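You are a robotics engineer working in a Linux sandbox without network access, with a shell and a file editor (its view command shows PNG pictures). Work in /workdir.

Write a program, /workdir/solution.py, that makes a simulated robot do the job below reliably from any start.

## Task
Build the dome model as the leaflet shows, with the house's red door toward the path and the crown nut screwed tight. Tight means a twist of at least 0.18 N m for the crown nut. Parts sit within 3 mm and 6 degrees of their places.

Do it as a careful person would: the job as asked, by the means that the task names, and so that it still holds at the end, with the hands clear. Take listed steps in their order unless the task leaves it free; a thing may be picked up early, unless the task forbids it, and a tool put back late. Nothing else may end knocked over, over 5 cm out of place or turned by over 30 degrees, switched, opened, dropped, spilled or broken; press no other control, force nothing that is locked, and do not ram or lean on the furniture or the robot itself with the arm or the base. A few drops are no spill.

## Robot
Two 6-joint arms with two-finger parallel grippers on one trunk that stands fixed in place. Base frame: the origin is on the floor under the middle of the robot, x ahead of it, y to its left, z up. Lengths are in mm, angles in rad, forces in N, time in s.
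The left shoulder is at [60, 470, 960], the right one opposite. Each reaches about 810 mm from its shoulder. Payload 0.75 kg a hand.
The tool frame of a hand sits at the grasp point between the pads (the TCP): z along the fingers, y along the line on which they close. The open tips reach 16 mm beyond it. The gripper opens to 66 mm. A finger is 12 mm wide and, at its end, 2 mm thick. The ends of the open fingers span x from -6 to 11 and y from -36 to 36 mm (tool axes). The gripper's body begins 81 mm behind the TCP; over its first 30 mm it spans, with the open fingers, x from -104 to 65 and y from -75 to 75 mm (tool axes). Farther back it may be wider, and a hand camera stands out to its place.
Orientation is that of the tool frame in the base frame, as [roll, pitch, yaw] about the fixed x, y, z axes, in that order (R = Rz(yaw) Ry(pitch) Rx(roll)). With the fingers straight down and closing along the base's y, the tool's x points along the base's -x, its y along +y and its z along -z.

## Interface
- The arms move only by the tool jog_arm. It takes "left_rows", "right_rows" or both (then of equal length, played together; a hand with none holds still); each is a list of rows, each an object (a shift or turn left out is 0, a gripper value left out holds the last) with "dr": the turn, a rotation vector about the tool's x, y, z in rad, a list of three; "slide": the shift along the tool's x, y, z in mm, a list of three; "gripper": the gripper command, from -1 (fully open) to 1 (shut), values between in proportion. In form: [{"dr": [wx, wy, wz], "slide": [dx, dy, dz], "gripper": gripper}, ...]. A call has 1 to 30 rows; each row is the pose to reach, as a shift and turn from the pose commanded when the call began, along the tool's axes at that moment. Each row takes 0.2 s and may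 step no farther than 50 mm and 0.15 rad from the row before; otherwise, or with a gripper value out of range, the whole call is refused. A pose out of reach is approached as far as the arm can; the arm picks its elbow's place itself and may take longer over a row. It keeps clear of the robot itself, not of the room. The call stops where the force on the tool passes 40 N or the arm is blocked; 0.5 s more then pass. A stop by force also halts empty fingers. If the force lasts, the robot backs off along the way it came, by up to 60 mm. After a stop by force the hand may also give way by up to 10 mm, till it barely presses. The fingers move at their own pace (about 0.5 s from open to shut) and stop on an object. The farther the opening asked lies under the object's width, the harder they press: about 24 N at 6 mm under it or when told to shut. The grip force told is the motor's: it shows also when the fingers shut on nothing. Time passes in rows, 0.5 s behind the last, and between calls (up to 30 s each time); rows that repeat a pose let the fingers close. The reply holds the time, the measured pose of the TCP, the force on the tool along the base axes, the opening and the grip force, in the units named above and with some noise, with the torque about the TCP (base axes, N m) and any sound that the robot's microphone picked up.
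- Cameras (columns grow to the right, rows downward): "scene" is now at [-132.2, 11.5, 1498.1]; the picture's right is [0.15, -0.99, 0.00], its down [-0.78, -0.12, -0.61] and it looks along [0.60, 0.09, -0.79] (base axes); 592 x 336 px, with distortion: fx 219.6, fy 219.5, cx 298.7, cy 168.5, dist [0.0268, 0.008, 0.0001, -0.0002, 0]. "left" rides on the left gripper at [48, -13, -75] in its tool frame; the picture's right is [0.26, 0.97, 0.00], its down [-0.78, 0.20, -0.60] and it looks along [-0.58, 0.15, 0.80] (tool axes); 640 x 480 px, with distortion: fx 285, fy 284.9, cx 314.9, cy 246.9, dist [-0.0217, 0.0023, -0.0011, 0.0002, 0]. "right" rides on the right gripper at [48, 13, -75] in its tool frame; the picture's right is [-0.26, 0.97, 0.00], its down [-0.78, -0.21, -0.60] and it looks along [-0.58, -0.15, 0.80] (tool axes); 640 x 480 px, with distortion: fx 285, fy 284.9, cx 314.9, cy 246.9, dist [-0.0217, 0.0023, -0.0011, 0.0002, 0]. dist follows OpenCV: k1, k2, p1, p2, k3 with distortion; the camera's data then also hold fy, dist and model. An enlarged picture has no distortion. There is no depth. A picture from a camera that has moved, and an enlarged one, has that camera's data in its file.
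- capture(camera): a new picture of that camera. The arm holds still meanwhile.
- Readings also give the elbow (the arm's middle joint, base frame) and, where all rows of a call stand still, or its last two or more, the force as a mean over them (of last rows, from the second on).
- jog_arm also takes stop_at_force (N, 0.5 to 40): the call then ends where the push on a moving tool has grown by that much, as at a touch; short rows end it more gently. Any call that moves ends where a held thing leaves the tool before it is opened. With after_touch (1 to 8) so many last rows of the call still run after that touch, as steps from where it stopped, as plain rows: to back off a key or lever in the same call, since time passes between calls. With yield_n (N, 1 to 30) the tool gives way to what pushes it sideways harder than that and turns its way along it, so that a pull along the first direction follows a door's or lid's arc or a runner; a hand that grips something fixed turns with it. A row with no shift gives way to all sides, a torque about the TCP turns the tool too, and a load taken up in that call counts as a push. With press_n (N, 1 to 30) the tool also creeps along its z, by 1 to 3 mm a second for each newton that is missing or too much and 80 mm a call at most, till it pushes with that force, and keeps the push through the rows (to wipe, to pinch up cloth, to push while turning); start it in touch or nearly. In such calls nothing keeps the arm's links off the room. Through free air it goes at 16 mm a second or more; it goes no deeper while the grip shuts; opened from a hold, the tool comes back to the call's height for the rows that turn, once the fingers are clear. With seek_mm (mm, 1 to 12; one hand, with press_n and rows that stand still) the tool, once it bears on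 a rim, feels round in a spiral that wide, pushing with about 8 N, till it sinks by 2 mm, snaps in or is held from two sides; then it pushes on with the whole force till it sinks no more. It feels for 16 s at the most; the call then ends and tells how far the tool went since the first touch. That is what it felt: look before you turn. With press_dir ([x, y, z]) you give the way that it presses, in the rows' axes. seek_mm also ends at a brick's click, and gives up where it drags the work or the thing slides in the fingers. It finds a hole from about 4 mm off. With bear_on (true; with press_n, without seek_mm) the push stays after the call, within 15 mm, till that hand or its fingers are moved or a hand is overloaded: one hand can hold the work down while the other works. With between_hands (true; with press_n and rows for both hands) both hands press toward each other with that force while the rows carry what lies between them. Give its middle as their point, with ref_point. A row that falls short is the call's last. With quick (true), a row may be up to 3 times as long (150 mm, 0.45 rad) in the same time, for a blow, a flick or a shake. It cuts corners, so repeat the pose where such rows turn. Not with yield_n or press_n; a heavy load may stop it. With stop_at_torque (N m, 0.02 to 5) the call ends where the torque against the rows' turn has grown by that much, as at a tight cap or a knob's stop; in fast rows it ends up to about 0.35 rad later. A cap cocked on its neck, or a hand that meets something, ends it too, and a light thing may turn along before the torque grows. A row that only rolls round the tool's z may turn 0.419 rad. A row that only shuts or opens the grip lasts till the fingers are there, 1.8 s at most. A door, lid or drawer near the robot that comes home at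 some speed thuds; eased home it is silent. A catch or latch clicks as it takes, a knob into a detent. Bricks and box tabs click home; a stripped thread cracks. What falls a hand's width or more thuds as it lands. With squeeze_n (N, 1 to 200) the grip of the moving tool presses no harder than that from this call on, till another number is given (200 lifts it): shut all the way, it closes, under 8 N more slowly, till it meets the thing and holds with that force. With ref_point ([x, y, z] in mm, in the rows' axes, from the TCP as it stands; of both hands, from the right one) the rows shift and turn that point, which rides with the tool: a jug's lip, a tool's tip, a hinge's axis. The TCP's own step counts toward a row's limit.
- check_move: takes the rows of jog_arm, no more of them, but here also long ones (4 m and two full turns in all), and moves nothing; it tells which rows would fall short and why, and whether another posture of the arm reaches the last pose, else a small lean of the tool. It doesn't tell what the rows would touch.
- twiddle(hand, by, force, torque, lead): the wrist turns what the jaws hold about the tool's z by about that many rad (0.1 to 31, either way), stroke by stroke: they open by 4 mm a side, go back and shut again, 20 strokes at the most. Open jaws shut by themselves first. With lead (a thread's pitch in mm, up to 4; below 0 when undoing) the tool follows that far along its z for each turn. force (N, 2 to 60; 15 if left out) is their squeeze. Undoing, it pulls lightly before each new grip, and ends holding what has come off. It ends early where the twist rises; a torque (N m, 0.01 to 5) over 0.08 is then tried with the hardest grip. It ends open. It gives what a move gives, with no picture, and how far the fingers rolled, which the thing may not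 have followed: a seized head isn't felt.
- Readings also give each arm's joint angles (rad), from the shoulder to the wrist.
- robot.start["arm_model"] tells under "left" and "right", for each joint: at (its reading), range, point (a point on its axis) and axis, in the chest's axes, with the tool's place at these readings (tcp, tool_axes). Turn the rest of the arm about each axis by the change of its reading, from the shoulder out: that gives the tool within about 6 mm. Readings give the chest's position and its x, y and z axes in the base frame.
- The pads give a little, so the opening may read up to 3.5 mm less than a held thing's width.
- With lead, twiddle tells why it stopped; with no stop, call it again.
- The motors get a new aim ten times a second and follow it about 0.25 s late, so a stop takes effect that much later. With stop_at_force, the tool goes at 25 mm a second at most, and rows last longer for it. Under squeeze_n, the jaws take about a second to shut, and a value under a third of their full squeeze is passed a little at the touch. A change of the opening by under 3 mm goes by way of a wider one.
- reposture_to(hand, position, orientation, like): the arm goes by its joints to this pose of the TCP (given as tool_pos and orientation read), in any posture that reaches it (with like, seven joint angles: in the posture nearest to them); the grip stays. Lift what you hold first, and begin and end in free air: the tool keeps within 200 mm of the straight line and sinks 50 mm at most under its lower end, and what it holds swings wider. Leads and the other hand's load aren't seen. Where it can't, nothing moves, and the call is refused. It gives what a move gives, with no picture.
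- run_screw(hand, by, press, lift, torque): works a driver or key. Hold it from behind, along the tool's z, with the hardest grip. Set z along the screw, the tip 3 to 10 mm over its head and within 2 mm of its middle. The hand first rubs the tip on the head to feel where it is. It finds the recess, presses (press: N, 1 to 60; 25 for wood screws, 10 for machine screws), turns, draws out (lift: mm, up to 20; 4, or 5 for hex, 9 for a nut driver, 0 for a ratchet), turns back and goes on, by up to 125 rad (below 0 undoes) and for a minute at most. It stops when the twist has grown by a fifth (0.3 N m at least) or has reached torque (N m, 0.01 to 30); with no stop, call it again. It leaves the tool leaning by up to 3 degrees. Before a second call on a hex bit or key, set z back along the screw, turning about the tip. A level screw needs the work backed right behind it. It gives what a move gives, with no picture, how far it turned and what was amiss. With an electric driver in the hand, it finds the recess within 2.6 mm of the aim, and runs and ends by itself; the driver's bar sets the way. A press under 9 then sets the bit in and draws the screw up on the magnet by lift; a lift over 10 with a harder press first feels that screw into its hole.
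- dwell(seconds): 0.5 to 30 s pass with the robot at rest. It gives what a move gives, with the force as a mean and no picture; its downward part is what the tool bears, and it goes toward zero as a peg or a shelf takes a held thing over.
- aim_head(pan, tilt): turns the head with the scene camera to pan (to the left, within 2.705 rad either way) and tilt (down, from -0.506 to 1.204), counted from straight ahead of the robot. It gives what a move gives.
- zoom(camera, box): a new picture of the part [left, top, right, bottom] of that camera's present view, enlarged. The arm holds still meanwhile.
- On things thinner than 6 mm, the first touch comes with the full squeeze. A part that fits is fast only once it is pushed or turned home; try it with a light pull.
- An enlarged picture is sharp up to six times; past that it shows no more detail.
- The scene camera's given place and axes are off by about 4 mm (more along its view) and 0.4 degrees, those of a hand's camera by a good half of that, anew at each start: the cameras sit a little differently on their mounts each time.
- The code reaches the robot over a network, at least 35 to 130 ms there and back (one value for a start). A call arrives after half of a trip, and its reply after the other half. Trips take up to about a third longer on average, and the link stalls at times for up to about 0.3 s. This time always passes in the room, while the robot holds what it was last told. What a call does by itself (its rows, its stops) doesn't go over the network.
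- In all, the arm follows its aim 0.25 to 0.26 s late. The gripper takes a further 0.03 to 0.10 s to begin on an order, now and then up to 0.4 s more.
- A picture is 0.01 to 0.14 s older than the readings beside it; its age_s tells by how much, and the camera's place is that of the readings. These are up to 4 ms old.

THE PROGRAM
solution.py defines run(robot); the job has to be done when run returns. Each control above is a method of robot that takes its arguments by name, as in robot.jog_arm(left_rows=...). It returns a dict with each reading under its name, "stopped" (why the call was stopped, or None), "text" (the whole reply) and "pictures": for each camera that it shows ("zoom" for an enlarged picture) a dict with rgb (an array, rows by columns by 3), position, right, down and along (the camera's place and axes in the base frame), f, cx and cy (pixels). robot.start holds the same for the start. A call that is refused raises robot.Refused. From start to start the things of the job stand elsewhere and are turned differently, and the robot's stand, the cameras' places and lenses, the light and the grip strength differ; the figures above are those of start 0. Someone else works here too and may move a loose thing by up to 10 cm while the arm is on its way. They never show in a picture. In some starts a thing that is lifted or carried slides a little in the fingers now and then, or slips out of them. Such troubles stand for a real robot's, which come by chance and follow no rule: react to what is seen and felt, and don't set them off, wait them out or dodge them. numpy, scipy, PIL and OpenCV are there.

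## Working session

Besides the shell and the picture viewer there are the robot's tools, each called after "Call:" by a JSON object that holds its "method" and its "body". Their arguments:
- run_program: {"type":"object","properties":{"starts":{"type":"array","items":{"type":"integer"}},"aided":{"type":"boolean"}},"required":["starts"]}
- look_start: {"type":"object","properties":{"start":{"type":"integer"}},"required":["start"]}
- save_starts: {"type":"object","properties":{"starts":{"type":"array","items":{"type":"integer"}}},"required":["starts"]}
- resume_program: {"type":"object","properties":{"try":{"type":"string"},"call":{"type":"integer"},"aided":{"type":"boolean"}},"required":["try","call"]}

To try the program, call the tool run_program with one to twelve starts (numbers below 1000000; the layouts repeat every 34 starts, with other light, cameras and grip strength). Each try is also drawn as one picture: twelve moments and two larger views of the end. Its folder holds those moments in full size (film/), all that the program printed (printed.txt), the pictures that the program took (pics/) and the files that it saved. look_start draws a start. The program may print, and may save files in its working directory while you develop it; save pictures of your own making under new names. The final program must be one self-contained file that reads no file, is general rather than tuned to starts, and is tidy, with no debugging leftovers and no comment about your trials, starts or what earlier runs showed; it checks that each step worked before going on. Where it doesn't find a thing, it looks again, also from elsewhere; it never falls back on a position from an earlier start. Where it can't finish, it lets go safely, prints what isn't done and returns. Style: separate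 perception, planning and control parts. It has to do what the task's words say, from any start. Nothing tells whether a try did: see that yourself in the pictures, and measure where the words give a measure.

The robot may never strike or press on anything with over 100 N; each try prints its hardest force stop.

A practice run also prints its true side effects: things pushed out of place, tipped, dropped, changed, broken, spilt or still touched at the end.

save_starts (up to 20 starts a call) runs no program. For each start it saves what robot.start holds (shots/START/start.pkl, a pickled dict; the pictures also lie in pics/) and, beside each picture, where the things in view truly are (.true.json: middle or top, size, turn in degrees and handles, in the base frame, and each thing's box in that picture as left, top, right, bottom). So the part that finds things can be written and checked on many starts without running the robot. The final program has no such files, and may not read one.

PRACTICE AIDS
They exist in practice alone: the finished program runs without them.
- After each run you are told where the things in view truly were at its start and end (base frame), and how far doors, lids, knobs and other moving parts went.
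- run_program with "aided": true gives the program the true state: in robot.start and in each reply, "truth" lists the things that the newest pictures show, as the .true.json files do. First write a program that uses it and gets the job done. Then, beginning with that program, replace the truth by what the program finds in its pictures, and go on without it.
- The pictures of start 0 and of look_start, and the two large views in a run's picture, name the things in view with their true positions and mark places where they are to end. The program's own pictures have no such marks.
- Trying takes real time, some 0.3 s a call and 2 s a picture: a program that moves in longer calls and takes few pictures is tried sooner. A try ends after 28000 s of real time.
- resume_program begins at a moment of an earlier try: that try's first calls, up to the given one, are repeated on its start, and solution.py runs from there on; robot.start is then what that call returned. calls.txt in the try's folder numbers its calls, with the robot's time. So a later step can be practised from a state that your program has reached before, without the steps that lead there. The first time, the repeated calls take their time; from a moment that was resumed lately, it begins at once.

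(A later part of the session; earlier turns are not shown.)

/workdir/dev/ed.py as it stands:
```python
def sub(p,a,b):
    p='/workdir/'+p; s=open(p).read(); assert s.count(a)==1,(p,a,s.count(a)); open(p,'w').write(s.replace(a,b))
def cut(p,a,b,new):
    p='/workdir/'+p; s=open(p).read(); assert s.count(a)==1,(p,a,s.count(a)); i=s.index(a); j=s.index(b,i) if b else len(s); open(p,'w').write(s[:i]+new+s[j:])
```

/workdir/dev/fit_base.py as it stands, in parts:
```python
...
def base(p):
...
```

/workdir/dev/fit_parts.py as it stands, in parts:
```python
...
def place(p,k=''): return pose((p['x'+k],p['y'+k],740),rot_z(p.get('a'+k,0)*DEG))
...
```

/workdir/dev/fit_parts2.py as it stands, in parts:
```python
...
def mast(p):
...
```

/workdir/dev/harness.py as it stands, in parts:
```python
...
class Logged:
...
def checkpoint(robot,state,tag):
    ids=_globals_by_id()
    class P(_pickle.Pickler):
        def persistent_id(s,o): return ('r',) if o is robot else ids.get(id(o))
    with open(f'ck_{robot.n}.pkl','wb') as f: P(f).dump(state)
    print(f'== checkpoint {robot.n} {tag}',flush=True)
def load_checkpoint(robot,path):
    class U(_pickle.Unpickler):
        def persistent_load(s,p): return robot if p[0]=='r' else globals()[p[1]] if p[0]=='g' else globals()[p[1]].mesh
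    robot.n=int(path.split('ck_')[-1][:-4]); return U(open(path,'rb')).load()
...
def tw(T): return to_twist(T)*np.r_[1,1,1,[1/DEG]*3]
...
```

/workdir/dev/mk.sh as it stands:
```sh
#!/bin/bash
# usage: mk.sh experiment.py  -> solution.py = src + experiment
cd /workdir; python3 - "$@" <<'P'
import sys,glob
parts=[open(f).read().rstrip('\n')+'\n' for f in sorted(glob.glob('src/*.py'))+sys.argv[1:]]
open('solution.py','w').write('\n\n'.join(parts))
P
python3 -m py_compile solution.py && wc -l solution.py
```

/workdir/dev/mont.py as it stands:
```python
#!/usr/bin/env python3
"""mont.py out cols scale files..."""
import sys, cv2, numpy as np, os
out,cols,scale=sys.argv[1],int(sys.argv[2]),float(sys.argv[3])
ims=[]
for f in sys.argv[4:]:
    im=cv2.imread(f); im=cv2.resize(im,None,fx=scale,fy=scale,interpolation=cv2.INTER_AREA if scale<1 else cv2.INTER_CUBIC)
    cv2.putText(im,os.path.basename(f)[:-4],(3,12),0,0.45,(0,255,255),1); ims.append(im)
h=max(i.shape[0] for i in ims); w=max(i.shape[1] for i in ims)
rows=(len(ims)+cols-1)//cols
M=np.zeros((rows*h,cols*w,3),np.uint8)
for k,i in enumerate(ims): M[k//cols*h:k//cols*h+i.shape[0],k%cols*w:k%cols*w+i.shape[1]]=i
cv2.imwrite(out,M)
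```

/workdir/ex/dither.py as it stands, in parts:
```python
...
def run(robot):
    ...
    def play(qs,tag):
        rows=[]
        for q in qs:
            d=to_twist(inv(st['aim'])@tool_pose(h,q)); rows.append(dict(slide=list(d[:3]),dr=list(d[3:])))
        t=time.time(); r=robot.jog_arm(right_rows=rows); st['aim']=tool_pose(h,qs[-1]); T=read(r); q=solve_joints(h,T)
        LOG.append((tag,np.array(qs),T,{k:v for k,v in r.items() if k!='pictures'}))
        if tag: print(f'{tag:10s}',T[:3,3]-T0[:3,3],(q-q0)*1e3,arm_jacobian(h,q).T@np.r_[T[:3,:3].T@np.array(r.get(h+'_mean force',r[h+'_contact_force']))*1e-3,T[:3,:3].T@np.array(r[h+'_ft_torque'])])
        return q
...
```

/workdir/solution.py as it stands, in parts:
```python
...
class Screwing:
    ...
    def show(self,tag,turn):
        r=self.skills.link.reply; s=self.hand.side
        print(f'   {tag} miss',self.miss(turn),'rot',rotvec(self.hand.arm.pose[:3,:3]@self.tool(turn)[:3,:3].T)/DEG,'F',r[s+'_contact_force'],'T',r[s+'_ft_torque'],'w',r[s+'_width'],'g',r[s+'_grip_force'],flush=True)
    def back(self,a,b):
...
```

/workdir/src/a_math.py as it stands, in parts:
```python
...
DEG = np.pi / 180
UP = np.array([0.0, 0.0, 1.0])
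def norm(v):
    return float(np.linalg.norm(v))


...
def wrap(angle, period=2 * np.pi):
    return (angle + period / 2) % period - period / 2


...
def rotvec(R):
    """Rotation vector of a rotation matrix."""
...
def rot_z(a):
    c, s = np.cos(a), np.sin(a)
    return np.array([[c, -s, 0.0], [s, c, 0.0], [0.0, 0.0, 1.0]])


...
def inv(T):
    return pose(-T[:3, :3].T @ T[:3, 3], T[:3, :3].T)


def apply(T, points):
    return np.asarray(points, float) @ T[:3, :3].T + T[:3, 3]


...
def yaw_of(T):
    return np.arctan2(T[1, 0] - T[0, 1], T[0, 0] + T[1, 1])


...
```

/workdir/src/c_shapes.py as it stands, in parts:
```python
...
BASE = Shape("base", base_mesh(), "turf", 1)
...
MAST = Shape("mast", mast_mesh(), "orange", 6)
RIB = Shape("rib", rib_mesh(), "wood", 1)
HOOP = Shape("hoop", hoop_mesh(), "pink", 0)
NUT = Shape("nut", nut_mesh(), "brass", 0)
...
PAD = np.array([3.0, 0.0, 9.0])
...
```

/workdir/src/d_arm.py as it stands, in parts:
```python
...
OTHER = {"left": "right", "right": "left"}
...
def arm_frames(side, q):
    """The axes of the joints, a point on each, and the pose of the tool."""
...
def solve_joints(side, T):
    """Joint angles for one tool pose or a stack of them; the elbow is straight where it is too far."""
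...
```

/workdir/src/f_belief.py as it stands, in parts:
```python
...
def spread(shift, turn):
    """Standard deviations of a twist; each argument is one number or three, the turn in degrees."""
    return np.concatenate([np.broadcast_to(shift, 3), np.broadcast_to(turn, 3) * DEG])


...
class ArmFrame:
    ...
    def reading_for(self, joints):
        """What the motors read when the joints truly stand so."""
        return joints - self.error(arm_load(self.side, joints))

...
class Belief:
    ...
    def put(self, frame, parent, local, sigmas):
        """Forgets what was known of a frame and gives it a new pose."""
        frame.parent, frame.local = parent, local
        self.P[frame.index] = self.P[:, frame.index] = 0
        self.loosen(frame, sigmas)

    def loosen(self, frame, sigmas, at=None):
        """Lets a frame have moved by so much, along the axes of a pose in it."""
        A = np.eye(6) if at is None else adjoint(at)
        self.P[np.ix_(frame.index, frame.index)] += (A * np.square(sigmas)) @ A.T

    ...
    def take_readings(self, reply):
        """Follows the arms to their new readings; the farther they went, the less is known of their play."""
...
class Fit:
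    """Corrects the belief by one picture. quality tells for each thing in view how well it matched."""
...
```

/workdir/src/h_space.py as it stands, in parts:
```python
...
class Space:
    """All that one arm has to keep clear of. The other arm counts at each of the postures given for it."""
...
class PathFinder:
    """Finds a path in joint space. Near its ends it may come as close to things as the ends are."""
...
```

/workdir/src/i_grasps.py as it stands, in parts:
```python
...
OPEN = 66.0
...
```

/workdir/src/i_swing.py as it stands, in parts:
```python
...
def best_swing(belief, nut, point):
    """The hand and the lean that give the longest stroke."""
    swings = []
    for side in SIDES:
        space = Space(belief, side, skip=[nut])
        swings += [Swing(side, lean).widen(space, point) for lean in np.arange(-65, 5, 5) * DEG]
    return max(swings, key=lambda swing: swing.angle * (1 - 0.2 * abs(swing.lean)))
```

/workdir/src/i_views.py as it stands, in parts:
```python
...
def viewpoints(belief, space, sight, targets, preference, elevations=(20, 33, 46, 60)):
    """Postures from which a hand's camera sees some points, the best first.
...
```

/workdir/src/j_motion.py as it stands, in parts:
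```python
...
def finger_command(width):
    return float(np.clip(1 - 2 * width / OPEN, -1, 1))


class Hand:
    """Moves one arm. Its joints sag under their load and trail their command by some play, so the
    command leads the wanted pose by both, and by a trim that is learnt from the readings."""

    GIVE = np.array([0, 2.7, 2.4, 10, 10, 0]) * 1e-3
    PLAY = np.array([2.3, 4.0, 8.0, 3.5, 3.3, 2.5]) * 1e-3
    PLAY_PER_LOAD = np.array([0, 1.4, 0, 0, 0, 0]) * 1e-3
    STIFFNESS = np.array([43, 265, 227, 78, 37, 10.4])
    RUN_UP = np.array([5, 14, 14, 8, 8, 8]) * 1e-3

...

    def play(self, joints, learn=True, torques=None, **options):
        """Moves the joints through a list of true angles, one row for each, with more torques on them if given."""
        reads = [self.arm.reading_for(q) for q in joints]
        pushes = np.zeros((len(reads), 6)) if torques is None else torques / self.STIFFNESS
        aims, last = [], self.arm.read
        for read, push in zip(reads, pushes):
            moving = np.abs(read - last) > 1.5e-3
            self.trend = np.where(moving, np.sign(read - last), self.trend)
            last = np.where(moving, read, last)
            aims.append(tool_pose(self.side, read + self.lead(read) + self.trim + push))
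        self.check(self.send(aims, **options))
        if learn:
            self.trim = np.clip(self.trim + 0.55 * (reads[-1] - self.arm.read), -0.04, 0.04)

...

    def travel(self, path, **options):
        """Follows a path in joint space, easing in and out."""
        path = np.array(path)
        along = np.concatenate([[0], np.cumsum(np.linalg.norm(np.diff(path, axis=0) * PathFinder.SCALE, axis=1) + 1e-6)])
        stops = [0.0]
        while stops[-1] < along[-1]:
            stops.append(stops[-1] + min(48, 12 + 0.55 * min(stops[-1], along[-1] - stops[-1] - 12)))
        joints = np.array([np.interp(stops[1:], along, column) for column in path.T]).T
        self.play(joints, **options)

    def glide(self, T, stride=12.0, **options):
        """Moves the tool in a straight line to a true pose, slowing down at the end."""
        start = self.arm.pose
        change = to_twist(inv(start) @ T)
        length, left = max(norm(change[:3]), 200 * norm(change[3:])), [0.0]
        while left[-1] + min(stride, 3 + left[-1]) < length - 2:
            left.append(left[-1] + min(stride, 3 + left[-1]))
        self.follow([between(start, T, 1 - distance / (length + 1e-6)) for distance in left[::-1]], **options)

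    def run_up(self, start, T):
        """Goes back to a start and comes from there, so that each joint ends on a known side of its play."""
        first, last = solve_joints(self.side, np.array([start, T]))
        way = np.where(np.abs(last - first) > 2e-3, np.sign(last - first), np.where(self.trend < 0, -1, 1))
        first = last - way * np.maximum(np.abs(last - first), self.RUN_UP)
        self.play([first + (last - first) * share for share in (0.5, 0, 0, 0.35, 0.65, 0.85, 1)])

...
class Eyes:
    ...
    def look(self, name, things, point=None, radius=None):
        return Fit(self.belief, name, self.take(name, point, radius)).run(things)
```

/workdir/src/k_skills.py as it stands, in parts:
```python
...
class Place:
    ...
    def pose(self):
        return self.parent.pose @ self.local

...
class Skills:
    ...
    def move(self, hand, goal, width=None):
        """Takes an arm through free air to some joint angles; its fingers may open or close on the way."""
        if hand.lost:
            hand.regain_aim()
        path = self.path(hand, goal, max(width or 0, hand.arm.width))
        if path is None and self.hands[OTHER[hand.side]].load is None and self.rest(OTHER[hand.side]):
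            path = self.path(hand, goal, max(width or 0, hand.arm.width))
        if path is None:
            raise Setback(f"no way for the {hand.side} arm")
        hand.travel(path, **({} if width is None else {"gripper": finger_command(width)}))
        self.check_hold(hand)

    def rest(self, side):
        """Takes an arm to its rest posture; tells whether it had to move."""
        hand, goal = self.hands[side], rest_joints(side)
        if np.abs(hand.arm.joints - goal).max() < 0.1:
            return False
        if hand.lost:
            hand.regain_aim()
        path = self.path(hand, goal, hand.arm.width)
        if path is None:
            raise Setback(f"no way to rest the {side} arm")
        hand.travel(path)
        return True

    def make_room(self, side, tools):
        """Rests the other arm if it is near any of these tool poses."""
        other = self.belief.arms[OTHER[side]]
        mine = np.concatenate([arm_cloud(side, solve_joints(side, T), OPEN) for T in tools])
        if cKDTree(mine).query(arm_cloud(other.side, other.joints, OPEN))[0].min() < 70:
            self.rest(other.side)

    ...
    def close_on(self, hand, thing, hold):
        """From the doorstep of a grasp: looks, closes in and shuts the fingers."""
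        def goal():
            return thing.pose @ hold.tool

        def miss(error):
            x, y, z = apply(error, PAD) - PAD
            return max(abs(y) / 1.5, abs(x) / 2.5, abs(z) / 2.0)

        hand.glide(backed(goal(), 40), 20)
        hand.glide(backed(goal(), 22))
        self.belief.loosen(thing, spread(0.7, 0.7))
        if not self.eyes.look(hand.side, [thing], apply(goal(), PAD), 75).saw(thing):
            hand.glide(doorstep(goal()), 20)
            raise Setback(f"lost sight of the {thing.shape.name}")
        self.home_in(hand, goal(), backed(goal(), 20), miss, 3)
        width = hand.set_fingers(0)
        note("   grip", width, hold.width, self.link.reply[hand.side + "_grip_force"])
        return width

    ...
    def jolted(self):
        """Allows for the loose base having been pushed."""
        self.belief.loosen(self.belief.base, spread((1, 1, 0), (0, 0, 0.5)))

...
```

```bash
cd /workdir; R=runs/024_start3; cut -c1-170 $R/printed.txt | head -75; python3 dev/mont.py pics/t.png 2 1 $(ls $R/ov_*.jpg | tail -9 | head -2) $R/ov_0575.jpg $R/ov_0580.jpg
```

```text
pick 0.99959111562247 right [[-0.17  0.97  0.2  -1.29]
 [ 0.62  0.26 -0.74  4.8 ]
 [-0.77  0.   -0.64 22.58]
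 [ 0.    0.    0.    1.  ]]
   [498] look right: nut:0.57/56 cam [-0.09  0.08 -0.14 -0.04  0.01  0.02]
   [501] look right: nut:0.58/80 cam [-0.2  -0.44  0.01 -0.01  0.    0.01]
   home_in [-0.28 -0.31 -0.02 -0.05  0.17 -0.2 ] 0.21116168174656125
   grip 23.5 25.8 30.8
   [505] look right: nut:0.46/57 cam [ 0.09  0.07 -0.06  0.    0.    0.  ]
   in hand [-0.07 -0.44  0.   -0.02 -0.01 -0.1 ]
set in 0.3982631727492967
   [508] look right: nut:0.48/54 cam [ 0.23 -0.21  0.2  -0.   -0.   -0.  ]
   [510] look left: base:0.62/254 hoop:0.77/183 mast:0.37/110 rib:0.55/76 rib:0.65/67 rib:0.64/44 nut:0.53/38 rib:0.63/35 roof:0.66/31 tree:0.85/20 rib:0.52/19 cam [ 0.18
   [512] look right: mast:0.63/165 nut:0.46/56 cam [-0.11 -0.11  0.12 -0.01 -0.03 -0.07]
   [513] look left: mast:0.22/249 nut:0.52/121 base:0.81/17 cam [-0.23  0.14  0.19  0.1   0.   -0.02]
   hover [-0.86 -0.56 16.63 -0.06  0.23 -0.39] stray 1.0 [1.4, 1.1, 2.3]
   hover [-0.87  0.86 16.02 -0.15  0.13 -0.06] stray 1.2 [0.3, 1.5, 1.7]
   hover [ 1.18  0.2  15.95  0.06 -0.23 -0.07] stray 1.2 [1.4, 1.4, 1.9]
   hover [ 0.27 -1.28 15.9  -0.03 -0.26  0.17] stray 1.3 [1.2, 1.3, 2.1]
   hover [ 1.03 -1.1  16.51 -0.07  0.38  0.03] stray 1.5 [1.0, 0.7, 1.8]
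   entered [ 0.03  1.05  7.23 -0.13  0.39  0.02] stray 1.0 [1.2, 0.2, 2.1]
   [522] look right: mast:0.72/115 base:0.78/112 nut:0.43/53 cam [ 0.27 -0.16  0.05  0.01  0.01 -0.01]
   [523] look left: mast:0.40/168 nut:0.38/123 base:0.71/32 cam [-0.04  0.73 -0.19  0.05 -0.03 -0.02]
   seen [ 0.03 -0.05  6.23 -0.2   0.02 -0.08] stray 0.1 [-7.6, -8.0, -1.1]
   [526] look right: mast:0.61/156 nut:0.57/119 base:0.69/65 cam [-0.18  0.08 -0.42  0.06 -0.09  0.09]
   [527] look left: mast:0.42/157 nut:0.24/128 base:0.73/57 cam [ 0.04  0.51 -0.    0.    0.04 -0.02]
   free [ 0.02  0.02  6.1  -0.1  -0.03 74.58] stray 0.0 [7.7, 8.3, -2.0]
== checkpoint 527 free
swing right -45.0 440.0 365.0
   [532] look left: base:0.62/232 hoop:0.75/117 rib:0.51/60 rib:0.65/52 mast:0.59/48 tree:0.70/21 rib:0.55/18 rib:0.64/16 tree:0.52/16 nut:0.34/16 rib:0.52/13 cam [-0.3  
   [533] look right: hoop:0.84/157 nut:0.52/82 rack:0.81/73 rib:0.70/68 mast:0.58/65 rib:0.61/28 rib:0.79/21 rib:0.74/17 base:0.86/16 rib:0.63/15 cam [-0.23  0.27  0.29  
   [535] look right: base:0.79/136 mast:0.52/114 nut:0.60/89 cam [ 0.13  0.    0.11 -0.01  0.    0.03]
   [536] look left: mast:0.54/187 nut:0.35/111 cam [-0.46 -0.35 -0.3   0.   -0.06  0.02]
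   nut [  0.06  -0.06 144.29  -0.01  -0.09  -0.13] mast [  0.13  -0.08  17.99  -0.1    0.01 179.86] base [567.25  -3.89  -0.12  -0.03   0.12  -0.17]
== checkpoint 536 ready
   back miss [ 1.14 -1.2   1.23] rot [ 0.24  0.27 -0.25] F [-1.0, -0.2, 2.4] T [-0.14, 0.03, 0.09] w 38.4 g 0.0
   [539] look right: mast:0.65/142 base:0.77/122 nut:0.58/83 cam [-0.   -0.25 -0.13  0.03  0.   -0.05]
   [540] look left: mast:0.55/185 nut:0.31/89 cam [-0.66 -0.07 -0.13  0.03 -0.01  0.01]
   nut [  0.02  -0.02 144.21  -0.03  -0.1   -0.12] mast [  0.12  -0.09  17.99  -0.1    0.02 179.86] base [567.22  -3.65  -0.12  -0.03   0.12  -0.04]
   shut miss [ 1.47 -0.61  0.59] rot [ 0.73  0.29 -0.4 ] F [-6.1, -3.3, 3.0] T [0.13, -0.04, -0.11] w 23.6 g 19.8
   turned miss [0.13 0.77 0.29] rot [-0.07 -0.05  0.15] F [-8.5, -13.0, -0.3] T [0.11, -0.04, 0.11] w 23.6 g 19.6
   [543] look right: mast:0.55/152 base:0.79/119 nut:0.42/68 cam [ 0.69  0.02  0.06 -0.09  0.23  0.04]
   [544] look left: mast:0.48/169 nut:0.34/86 cam [-0.53 -0.43 -0.28  0.04 -0.05  0.09]
   nut [  0.03  -0.05 144.13   0.05  -0.15  -0.07] mast [  0.11  -0.12  17.99  -0.09   0.05 179.84] base [568.59  -2.22  -0.13  -0.03   0.12  -2.99]
   back miss [-1.62 -0.7  -8.65] rot [-0.08  0.65  0.24] F [-5.8, -4.3, -0.7] T [0.02, -0.15, -0.11] w 38.8 g 0.6
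   shut miss [-1.9  -1.3  -7.77] rot [-0.35  0.82  0.06] F [-13.7, -9.3, -0.2] T [0.14, -0.03, -0.09] w 36.7 g 30.8
   turned miss [-0.24 -0.19 -2.12] rot [ 0.33  0.29 -0.24] F [-9.6, -13.6, -3.4] T [0.15, 0.04, 0.13] w 36.6 g 31.5
   [549] look right: mast:0.48/154 base:0.04/102 nut:0.29/72 cam [ 0.04 -5.    0.12  0.47 -0.13  0.04]
   [550] look left: mast:0.11/141 nut:0.06/71 cam [-0.53 -0.2  -0.27  0.   -0.   -0.  ]
   nut [  0.03  -0.05 143.9    0.04  -0.15  -0.07] mast [  0.11  -0.14  18.    -0.08   0.07 179.84] base [568.01  -1.78  -0.13  -0.03   0.13  -4.  ]
   back miss [1.14 0.08 6.57] rot [-0.01 -0.72  0.03] F [4.2, 2.2, 2.6] T [-0.15, 0.14, 0.13] w 37.7 g 0.1
   shut miss [0.36 0.59 5.4 ] rot [ 0.1  -0.42  0.19] F [-12.1, -7.8, -1.0] T [0.15, -0.12, -0.14] w 23.8 g 18.4
   turned miss [ 3.05 -1.    5.34] rot [ 0.19 -0.38 -0.16] F [-7.9, -11.0, 0.2] T [0.15, -0.02, 0.1] w 23.5 g 17.3
   [555] look left: mast:0.48/140 nut:0.31/101 cam [-0.1  -0.04 -0.47  0.01 -0.02  0.01]
   nut [  0.05  -0.03 143.68   0.1   -0.11  -0.08] mast [  0.11  -0.14  18.    -0.09   0.08 179.84] base [566.66  -2.27  -0.13  -0.03   0.13  -3.56]
   back miss [-0.33  0.83 -0.2 ] rot [ 0.19  0.17 -0.06] F [4.8, 2.6, 2.5] T [-0.13, 0.11, 0.11] w 38.4 g 0.0
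   shut miss [-0.35  0.41 -0.69] rot [0.14 0.19 0.12] F [-3.3, -1.6, 1.7] T [-0.07, -0.03, -0.01] w 24.7 g 29.8
   turned miss [ 0.54 -0.15 -0.36] rot [ 0.07  0.1  -0.12] F [-8.6, -12.4, -3.4] T [0.21, -0.05, 0.11] w 24.5 g 29.3
   [560] look left: mast:0.47/152 nut:0.31/89 cam [ 0.03  0.03 -0.19 -0.   -0.04 -0.03]
   nut [  0.1    0.08 143.47   0.11  -0.    -0.06] mast [  0.12  -0.15  18.    -0.1    0.08 179.84] base [565.81  -2.27  -0.12  -0.03   0.12  -2.95]
   back miss [ 0.69 -0.66  4.01] rot [ 0.13 -0.11 -0.13] F [2.1, 1.7, 2.6] T [-0.06, 0.12, 0.09] w 38.4 g 0.1
   shut miss [ 1.2  -0.74  2.91] rot [ 0.12 -0.22 -0.24] F [-0.3, 0.0, 3.2] T [-0.01, -0.05, 0.02] w 25.2 g 30.1
   turned miss [ 0.46 -1.27  2.85] rot [ 0.17 -0.32  0.08] F [-7.2, -10.9, -0.9] T [0.13, -0.05, 0.13] w 25.2 g 29.5
   [565] look left: mast:0.52/161 nut:0.33/91 cam [ 0.04  0.09 -0.3   0.   -0.   -0.07]
   nut [  0.12   0.12 143.26   0.06   0.13  -0.  ] mast [  0.13  -0.15  18.    -0.11   0.08 179.83] base [565.5   -2.56  -0.12  -0.03   0.12  -3.34]
   back miss [ 1.17 -0.87 -3.55] rot [-0.22  0.09 -0.27] F [5.3, 2.5, 1.2] T [-0.12, 0.14, 0.07] w 38.1 g 0.1
   shut miss [ 1.83 -0.48 -3.9 ] rot [ 0.3  -0.05 -0.29] F [9.9, 5.8, 4.1] T [-0.1, -0.04, 0.07] w 34.2 g 31.1
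   turned miss [-0.42 -0.61 -1.44] rot [0.12 0.44 0.37] F [-8.7, -12.5, -3.2] T [0.2, 0.02, 0.08] w 23.8 g 18.8
   [570] look left: mast:0.49/162 nut:0.35/80 cam [-0.01  0.03 -0.06 -0.   -0.02 -0.06]
   nut [  0.15   0.21 143.06   0.05   0.16   0.01] mast [  0.14  -0.15  18.    -0.12   0.08 179.83] base [565.19  -2.69  -0.12  -0.03   0.12  -2.31]
   back miss [-1.2   0.01 -0.21] rot [0.03 0.09 0.3 ] F [-6.1, -4.1, 0.1] T [-0.04, -0.02, -0.02] w 37.7 g 0.1
   shut miss [-0.6  -0.22 -0.1 ] rot [0.19 0.01 0.26] F [0.2, 0.4, 0.8] T [-0.16, 0.05, 0.08] w 25.2 g 29.9
   turned miss [-0.04  0.92 -0.29] rot [0.42 0.03 0.14] F [-8.0, -11.8, -2.9] T [0.22, 0.01, 0.09] w 25.2 g 30.2
   [575] look left: mast:0.50/167 nut:0.27/88 cam [-0.13  0.02 -0.05 -0.   -0.03  0.02]
   nut [  0.15   0.22 142.87   0.02   0.15   0.01] mast [  0.15  -0.16  18.    -0.14   0.09 179.83] base [564.59  -1.17  -0.12  -0.03   0.11  -2.18]
```

View /workdir/pics/t.png

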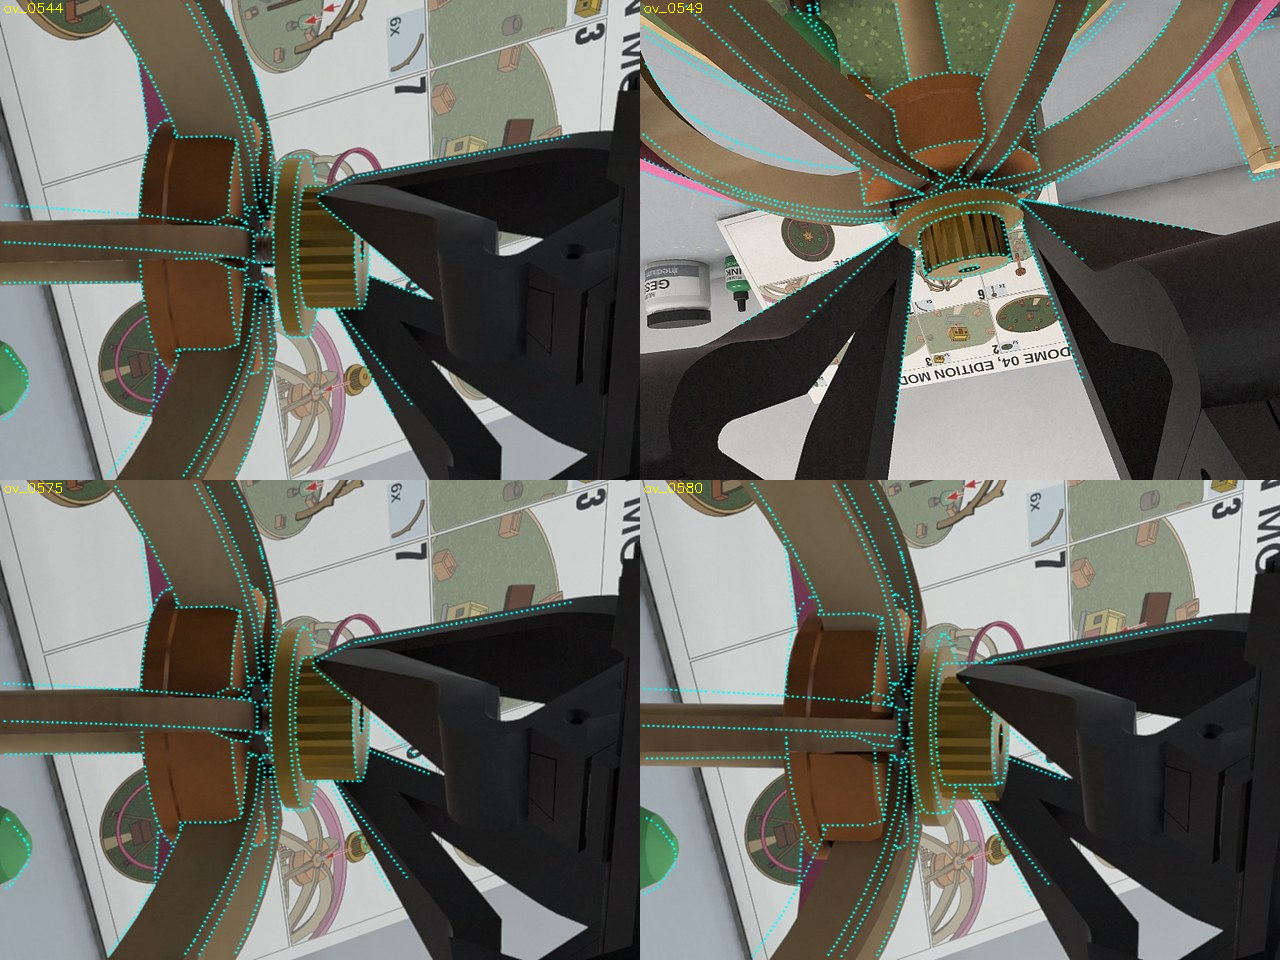

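```bash
cd /workdir; python3 - <<'P'
import sys; sys.path.insert(0,'dev')
from ed import *
sub('src/j_motion.py','''class Hand:
    """Moves one arm.''','''def eased(path, stride=48.0):
    """Rows along a path in joint space that start and end slowly."""
    path = np.array(path)
    along = np.concatenate([[0], np.cumsum(np.linalg.norm(np.diff(path, axis=0) * PathFinder.SCALE, axis=1) + 1e-6)])
    stops = [0.0]
    while stops[-1] < along[-1]:
        stops.append(stops[-1] + min(stride, stride / 4 + 0.55 * min(stops[-1], along[-1] - stops[-1] - stride / 4)))
    return np.array([np.interp(stops[1:], along, column) for column in path.T]).T


class Hand:
    """Moves one arm.''')
cut('src/j_motion.py','    def travel(self, path, **options):','    def glide(','')
sub('src/k_skills.py','hand.travel(path, **(','hand.play(eased(path), **(')
sub('src/k_skills.py','hand.travel(path)','hand.play(eased(path))')
sub('src/j_motion.py','''    def play(self, joints, learn=True, torques=None, **options):
        """Moves the joints through a list of true angles, one row for each, with more torques on them if given."""
        reads = [self.arm.reading_for(q) for q in joints]
        pushes = np.zeros((len(reads), 6)) if torques is None else torques / self.STIFFNESS
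        aims, last = [], self.arm.read
''','''    def play(self, joints, learn=True, torques=None, wait=False, **options):
        """Moves the joints through a list of true angles, one row for each, with more torques on them if given.

        With wait, the fingers move first.
        """
        reads = [self.arm.reading_for(q) for q in joints]
        pushes = np.zeros((len(reads), 6)) if torques is None else torques / self.STIFFNESS
        aims, last = [self.aim] * wait, self.arm.read
''')
P
grep -n "def cut" -A3 dev/ed.py
cat > ex/e5.py <<'P'
def joint_torques(side,q,point,force,torque=(0,0,0)):
    axes,pivots,_=arm_frames(side,q)
    return np.cross(axes,point-pivots)@force/1000+axes@torque
class Screwing:
    def __init__(self, skills, nut, place):
        self.skills, self.belief, self.nut, self.place = skills, skills.belief, nut, place
        self.swing = best_swing(self.belief, nut, place.pose[:3, 3])
        self.hand = skills.hands[self.swing.side]
    @property
    def point(self):
        return np.r_[apply(self.belief.base.pose,(0,0,160))[:2],self.nut.pose[2,3]]
    def tool(self,turn,lift=0.0):
        return self.swing.tools(self.point+lift*UP,[turn])[0]
    def arc(self,a,b,lift=0):
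        return solve_joints(self.hand.side,self.swing.tools(self.point+lift*UP,np.linspace(a,b,int(abs(a-b)/(3*DEG))+2)))
    def miss(self,turn):
        return apply(self.hand.arm.pose,PAD)-apply(self.tool(turn),PAD)
    def show(self,tag,turn):
        r=self.skills.link.reply; s=self.hand.side
        print(f'   {tag} miss',self.miss(turn),'rot',rotvec(self.hand.arm.pose[:3,:3]@self.tool(turn)[:3,:3].T)/DEG,'T',r[s+'_ft_torque'],'w',r[s+'_width'],'g',r[s+'_grip_force'],'%.0f'%r['clock'],r.get('sound',''),flush=True)
    def back(self,a,b):
        h=self.hand
        rows=list(eased([h.arm.joints,*self.arc(a,b,18)]))+[solve_joints(h.side,self.tool(b,z)) for z in (18,12,7,3,0)]
        h.play(rows,wait=True,gripper=finger_command(38))
        self.show('back',b)
        for k in range(3):
            m=self.miss(b)
            if -2<m[2]<3 and norm(m[:2])<2.5: break
            h.run_up(self.tool(b,18),self.tool(b)); self.show('again',b)
    def turn(self,a,b,squeeze=8,down=2.5,stride=30,**o):
        h=self.hand; rows=eased(self.arc(a,b),stride)
        tq=np.array([joint_torques(h.side,q,self.point,-down*UP) for q in rows]); tq[-1]*=0
        h.play(rows,learn=False,torques=tq,wait=True,gripper=1,squeeze_n=squeeze,**o)
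        self.nut.local=self.nut.local@pose((0,0,-(a-b)/2/np.pi)); self.nut.local[2,3]=max(self.nut.local[2,3],138)
        self.show('turned',b)
    def see(self,names,wide=True):
        B=self.belief; mast=self.place.parent
        self.skills.jolted(); B.loosen(self.nut,spread((.1,.1,.5),.1)); B.loosen(mast,spread((.1,.1,.5),(.7,.7,2)))
        for t in B.things:
            if t.shape is RIB: B.loosen(t,spread(.2,.5))
        for n in names:
            self.skills.eyes.look(n,[t for t in B.things if t.shape in (NUT,MAST,BASE,RIB,HOOP)],self.nut.middle,110)
        print('   nut',self.nut.local[2,3].round(2),tw(inv(B.base.pose)@self.nut.pose)[:3],'mast',tw(mast.local@pose(R=rot_z(wrap(yaw_of(mast.local),60*DEG)-yaw_of(mast.local)))),'base',tw(B.base.local)[[0,1,5]],flush=True)
    def begin(self):
        S,B,w,h=self.skills,self.belief,self.swing,self.hand
        print('swing',w.side,w.lean/DEG,w.first/DEG,w.last/DEG)
        tools=[self.tool(t) for t in np.linspace(w.first,w.last,5)]
        S.make_room(h.side,tools)
        S.move(h,solve_joints(h.side,self.tool(w.last,35)),38)
        o=OTHER[h.side]; qs=solve_joints(h.side,np.array(tools))
        space=Space(B,o,qs); sight=Space(B,o,qs[-1:],skip=[self.nut,self.place.parent]); self.watcher='scene'
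        for q in itertools.islice(viewpoints(B,space,sight,apply(self.nut.pose,[(0,0,2),(0,0,8)]),lambda u:2*u[:,2],(10,20,33)),4):
            if S.path(S.hands[o],q,OPEN) is not None: S.move(S.hands[o],q,OPEN); self.watcher=o; break
        S.eyes.look(self.watcher,B.things); S.eyes.look(h.side,B.things)
        h.glide(self.tool(w.last,18)); self.see([h.side,self.watcher])
def run(robot):
    robot=Logged(robot); Fit.GOOD=0.3
    ck='021_start8/ck_417' if robot.start['clock']<700 else '024_start3/ck_527'
    S,done,I=load_checkpoint(robot,f'/workdir/runs/{ck}.pkl'); B=S.belief; B.take_readings(robot.start)
    B.put(I.thing,done['mast'],pose((0,0,144)),spread((.3,.3,.5),.5))
    C=Screwing(S,I.thing,I.place); w=C.swing; C.begin()
    gone=0; k=0
    while gone+w.angle<5.75*2*np.pi:
        C.back(w.last,w.first); C.turn(w.first,w.last); gone+=w.angle; k+=1
        if w.angle>3 or k%4==0: C.see([C.watcher])
    C.see([C.watcher,C.hand.side]); print('gone',gone/2/np.pi)
    checkpoint(robot,(S,done,C),'turned')
P
dev/mk.sh dev/harness.py ex/e5.py
```

```text
3:def cut(p,a,b,new):
4-    p='/workdir/'+p; s=open(p).read(); assert s.count(a)==1,(p,a,s.count(a)); i=s.index(a); j=s.index(b,i) if b else len(s); open(p,'w').write(s[:i]+new+s[j:])
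2395 solution.py
```

Call:
{"method": "resume_program", "body": {"try": "runs/021_start8", "call": 417}}

```text
start 8: the program ran to its end; ended at 841 s after 54 calls; force stops 0; side effects: dm nut is still touched; picture: runs/025_start8/film.png
truly, at the start (base frame, mm): plywood rib middle [495.0, 500.0, 818.0], turned 180.0 degrees; plywood rib middle [495.0, 463.0, 818.0], turned 180.0 degrees; plywood rib middle [495.0, 426.0, 818.0], turned 180.0 degrees; plywood rib middle [495.0, 389.0, 818.0], turned 180.0 degrees; plywood rib middle [495.0, 352.0, 818.0], turned 180.0 degrees; plywood rib middle [495.0, 315.0, 818.0], turned 180.0 degrees; model tree middle [403.0, 308.0, 770.0], turned -65.0 degrees; model tree middle [311.0, 322.0, 779.0], turned -115.0 degrees; dome mast middle [353.0, 566.0, 816.0], turned 150.0 degrees; model house middle [359.0, -291.0, 756.0], turned 33.0 degrees; house roof middle [333.0, -127.0, 753.0], turned 17.0 degrees; pink hoop middle [555.0, -284.0, 746.0], turned 77.0 degrees; crown nut middle [525.0, -104.0, 748.0], turned 13.0 degrees; round turf base middle [420.0, 100.0, 761.0], turned -90.0 degrees; leaflet middle [744.0, 128.0, 873.0], turned -83.0 degrees
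truly, at the end (base frame, mm): plywood rib middle [359.0, 134.0, 827.0], turned 149.0 degrees; plywood rib middle [359.0, 66.0, 827.0], turned -151.0 degrees; plywood rib middle [418.0, 167.0, 827.0], turned 89.0 degrees; plywood rib middle [418.0, 32.0, 827.0], turned -91.0 degrees; plywood rib middle [476.0, 133.0, 827.0], turned 29.0 degrees; plywood rib middle [476.0, 66.0, 827.0], turned -31.0 degrees; model tree middle [451.0, 44.0, 788.0], turned -132.0 degrees; model tree middle [450.0, 156.0, 788.0], turned -132.0 degrees; dome mast middle [418.0, 100.0, 834.0], turned -154.0 degrees; model house middle [356.0, 99.0, 774.0], turned -89.0 degrees; house roof middle [357.0, 99.0, 796.0], turned 91.0 degrees; pink hoop middle [418.0, 101.0, 850.0], turned -167.0 degrees; crown nut middle [418.0, 100.0, 905.0], turned -11.0 degrees; round turf base middle [418.0, 100.0, 761.0], turned -89.0 degrees; leaflet middle [744.0, 128.0, 873.0], turned -83.0 degrees
[421.12  96.94   0.14]
   back miss [-2.5  -2.15 -0.48] rot [-0.41  0.1   0.1 ] T [0.06, 0.17, -0.01] w 37.8 g 0.0 749 
   again miss [-0.05  0.66  0.72] rot [ 0.2  -0.24  0.18] T [0.16, 0.08, 0.0] w 37.8 g 0.0 751 
   turned miss [-1.29 -0.01 -2.55] rot [0.12 0.56 0.13] T [-0.15, -0.11, 0.03] w 23.8 g 7.4 763 
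   [448] look right: hoop:0.85/225 base:0.74/119 mast:0.79/86 rib:0.82/60 rib:0.78/55 rib:0.77/52 rib:0.75/42 nut:0.69/33 rib:0.79/30 cam [-0.01  0.1   0.07 -0.    0.   -0.01]
   nut 141.45 [  0.21  -0.55 159.5 ] mast [ 0.16  0.24 18.05  0.36  0.05 -4.09] base [421.33  96.88   0.29]
   back miss [ 0.5   0.12 -0.78] rot [ 0.2  0.  -0.1] T [0.04, 0.0, -0.04] w 37.8 g 0.1 776 
   turned miss [-0.78  0.74 -2.53] rot [0.01 0.57 0.31] T [-0.13, -0.06, 0.01] w 25.6 g 8.2 789 
   [455] look right: hoop:0.84/223 base:0.77/121 mast:0.77/96 rib:0.79/61 rib:0.72/54 rib:0.79/48 rib:0.78/43 nut:0.61/34 rib:0.75/32 cam [-0.22  0.17  0.12 -0.    0.01  0.01]
   nut 140.68 [ -0.8   -0.12 158.75] mast [ 0.13  0.27 18.08  0.22 -0.36 -4.13] base [421.32  96.65   0.28]
   back miss [0.75 0.51 0.8 ] rot [-0.03 -0.04  0.19] T [0.07, 0.17, 0.01] w 38.4 g 0.1 802 
   turned miss [ 0.15  0.22 -2.31] rot [0.27 0.27 0.25] T [-0.14, -0.05, 0.05] w 23.8 g 8.6 815 
   [462] look right: hoop:0.85/224 base:0.77/125 mast:0.78/88 rib:0.77/64 rib:0.82/63 rib:0.74/55 rib:0.73/43 nut:0.50/33 rib:0.80/32 cam [-0.25  0.17  0.12  0.    0.    0.  ]
   nut 139.9 [ -0.27  -0.56 157.86] mast [ 0.09  0.3  17.97  0.4  -0.13 -4.38] base [421.4   96.6    0.28]
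   back miss [ 0.08  0.44 -0.88] rot [-0.16 -0.18 -0.07] T [0.13, 0.12, 0.0] w 37.8 g 0.1 828 
   turned miss [-0.85  0.55 -2.43] rot [0.29 0.43 0.03] T [-0.18, -0.1, 0.05] w 25.6 g 5.6 840 
   [469] look right: hoop:0.84/220 base:0.74/139 mast:0.74/90 rib:0.68/67 rib:0.82/62 rib:0.73/50 rib:0.68/42 rib:0.74/34 nut:0.56/29 cam [-0.18  0.18  0.11 -0.    0.   -0.01]
   nut 139.11 [ -0.57  -0.45 157.07] mast [-0.02  0.33 17.96  0.37 -0.21 -4.21] base [421.67  96.63   0.36]
   [470] look right: hoop:0.85/218 base:0.77/129 mast:0.75/87 rib:0.69/65 rib:0.84/62 rib:0.72/54 rib:0.78/42 nut:0.55/31 rib:0.78/29 cam [-0.01  0.    0.   -0.    0.   -0.01]
   [471] look left: base:0.67/213 hoop:0.77/211 mast:0.53/85 nut:0.44/73 rib:0.79/68 rib:0.80/65 rib:0.71/50 rib:0.76/38 cam [ 0.31  0.48  0.07 -0.    0.07  0.04]
   nut 139.18 [ -0.72   0.13 156.99] mast [-0.05  0.4  17.81  0.12 -0.25 -4.08] base [421.67  96.6    0.35]
gone 5.0
== checkpoint 471 turned
```

Call:
{"method": "resume_program", "body": {"try": "runs/024_start3", "call": 527}}

```text
start 3: the program crashed; ended at 953 s after 19 calls; force stops 0; side effects: dm nut is still touched; picture: runs/026_start3/film.png
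truly, at the start (base frame, mm): plywood rib middle [645.0, 400.0, 818.0], turned -180.0 degrees; plywood rib middle [645.0, 363.0, 818.0], turned -180.0 degrees; plywood rib middle [645.0, 326.0, 818.0], turned -180.0 degrees; plywood rib middle [645.0, 289.0, 818.0], turned -180.0 degrees; plywood rib middle [645.0, 252.0, 818.0], turned -180.0 degrees; plywood rib middle [645.0, 215.0, 818.0], turned -180.0 degrees; model tree middle [545.0, 293.0, 770.0], turned 172.0 degrees; model tree middle [549.0, 194.0, 770.0], turned -164.0 degrees; dome mast middle [636.0, 521.0, 816.0], turned 146.0 degrees; model house middle [486.0, -495.0, 756.0], turned 4.0 degrees; house roof middle [414.0, -268.0, 753.0], turned 119.0 degrees; pink hoop middle [588.0, -303.0, 746.0], turned -90.0 degrees; crown nut middle [416.0, -402.0, 748.0], turned -17.0 degrees; round turf base middle [570.0, 0.0, 761.0], turned -90.0 degrees
truly, at the end (base frame, mm): plywood rib middle [509.0, 35.0, 827.0], turned 150.0 degrees; plywood rib middle [509.0, -32.0, 827.0], turned -150.0 degrees; plywood rib middle [568.0, 69.0, 827.0], turned 90.0 degrees; plywood rib middle [567.0, -66.0, 827.0], turned -90.0 degrees; plywood rib middle [627.0, 35.0, 828.0], turned 30.0 degrees; plywood rib middle [626.0, -33.0, 828.0], turned -30.0 degrees; model tree middle [601.0, 58.0, 788.0], turned 112.0 degrees; model tree middle [601.0, -54.0, 788.0], turned 134.0 degrees; dome mast middle [568.0, 1.0, 834.0], turned 147.0 degrees; model house middle [506.0, 1.0, 774.0], turned -90.0 degrees; house roof middle [507.0, 2.0, 796.0], turned -90.0 degrees; pink hoop middle [567.0, 2.0, 850.0], turned -51.0 degrees; crown nut middle [567.0, 1.0, 910.0], turned -119.0 degrees; round turf base middle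 [568.0, 2.0, 761.0], turned -90.0 degrees; leaflet middle [908.0, -100.0, 873.0], turned -86.0 degrees
9/84 rack:0.82/72 mast:0.55/69 rib:0.70/67 rib:0.55/26 rib:0.78/20 base:0.86/19 rib:0.72/16 rib:0.74/14 cam [-0.1  -0.07  0.43  0.05  0.03 -0.18]
   [535] look right: hoop:0.86/137 base:0.78/114 rib:0.77/94 mast:0.54/87 nut:0.50/79 rib:0.83/49 rib:0.74/38 rib:0.61/23 rib:0.42/15 cam [ 0.13 -0.03 -0.   -0.01  0.01  0.02]
   [536] look left: hoop:0.77/260 base:0.75/136 mast:0.67/105 rib:0.73/76 rib:0.49/61 rib:0.67/48 rib:0.71/46 nut:0.41/41 rib:0.65/23 cam [-0.65  0.16 -0.03 -0.01 -0.03  0.03]
   nut 144.18 [ -0.17   0.21 162.15] mast [ 0.13 -0.08 17.97 -0.07 -0.1  -0.14] base [567.24  -4.11  -0.2 ]
   back miss [-0.48  0.33  0.55] rot [0.22 0.16 0.21] T [-0.12, 0.1, 0.08] w 38.4 g 0.0 910 
   turned miss [-0.55 -0.09 -1.8 ] rot [-0.01  0.34 -0.17] T [0.18, -0.03, 0.12] w 24.0 g 6.2 916 
   back miss [0.93 0.82 2.39] rot [-0.02 -0.08  0.11] T [-0.1, 0.08, 0.08] w 37.9 g 0.0 922 
   turned miss [-1.36  0.45 -1.75] rot [-0.18  0.53  0.48] T [-0.12, 0.18, -0.1] w 25.7 g 6.0 929 
   back miss [-0.26  0.98 -0.02] rot [ 0.26 -0.01  0.21] T [-0.13, 0.08, 0.1] w 37.6 g 0.1 934 
   turned miss [-1.13  0.07 -1.75] rot [-0.36  0.27  0.03] T [0.05, 0.1, 0.01] w 25.0 g 6.5 941 
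   back miss [ 0.11 -0.87 -2.4 ] rot [-0.06  0.14 -0.05] T [-0.09, 0.06, 0.08] w 37.9 g 0.1 947 
   again miss [-1.36  2.52  1.59] rot [ 0.23 -0.48  0.17] T [-0.17, 0.08, 0.11] w 37.9 g 0.0 949 
   again miss [-0.96 -0.77  0.47] rot [-0.23  0.25  0.07] T [-0.12, 0.08, 0.07] w 37.9 g 0.0 951 
Traceback (most recent call last):
  File "solution.py", line 2392, in run
    C.back(w.last,w.first); C.turn(w.first,w.last); gone+=w.angle; k+=1
                            ~~~~~~^^^^^^^^^^^^^^^^
  File "solution.py", line 2361, in turn
    h.play(rows,learn=False,torques=tq,wait=True,gripper=1,squeeze_n=squeeze,**o)
    ~~~~~~^^^^^^^^^^^^^^^^^^^^^^^^^^^^^^^^^^^^^^^^^^^^^^^^^^^^^^^^^^^^^^^^^^^^^^^
  File "solution.py", line 1833, in play
    self.check(self.send(aims, **options))
    ~~~~~~~~~~^^^^^^^^^^^^^^^^^^^^^^^^^^^^
  File "solution.py", line 1818, in check
    raise Setback(f"the {self.side} arm stopped: {reply['stopped'] or 'out of reach'}")
<run_path>.Setback: the right arm stopped: stopped in row 5 (right hand): the held thing left the tool; the commanded pose is now the measured one
```

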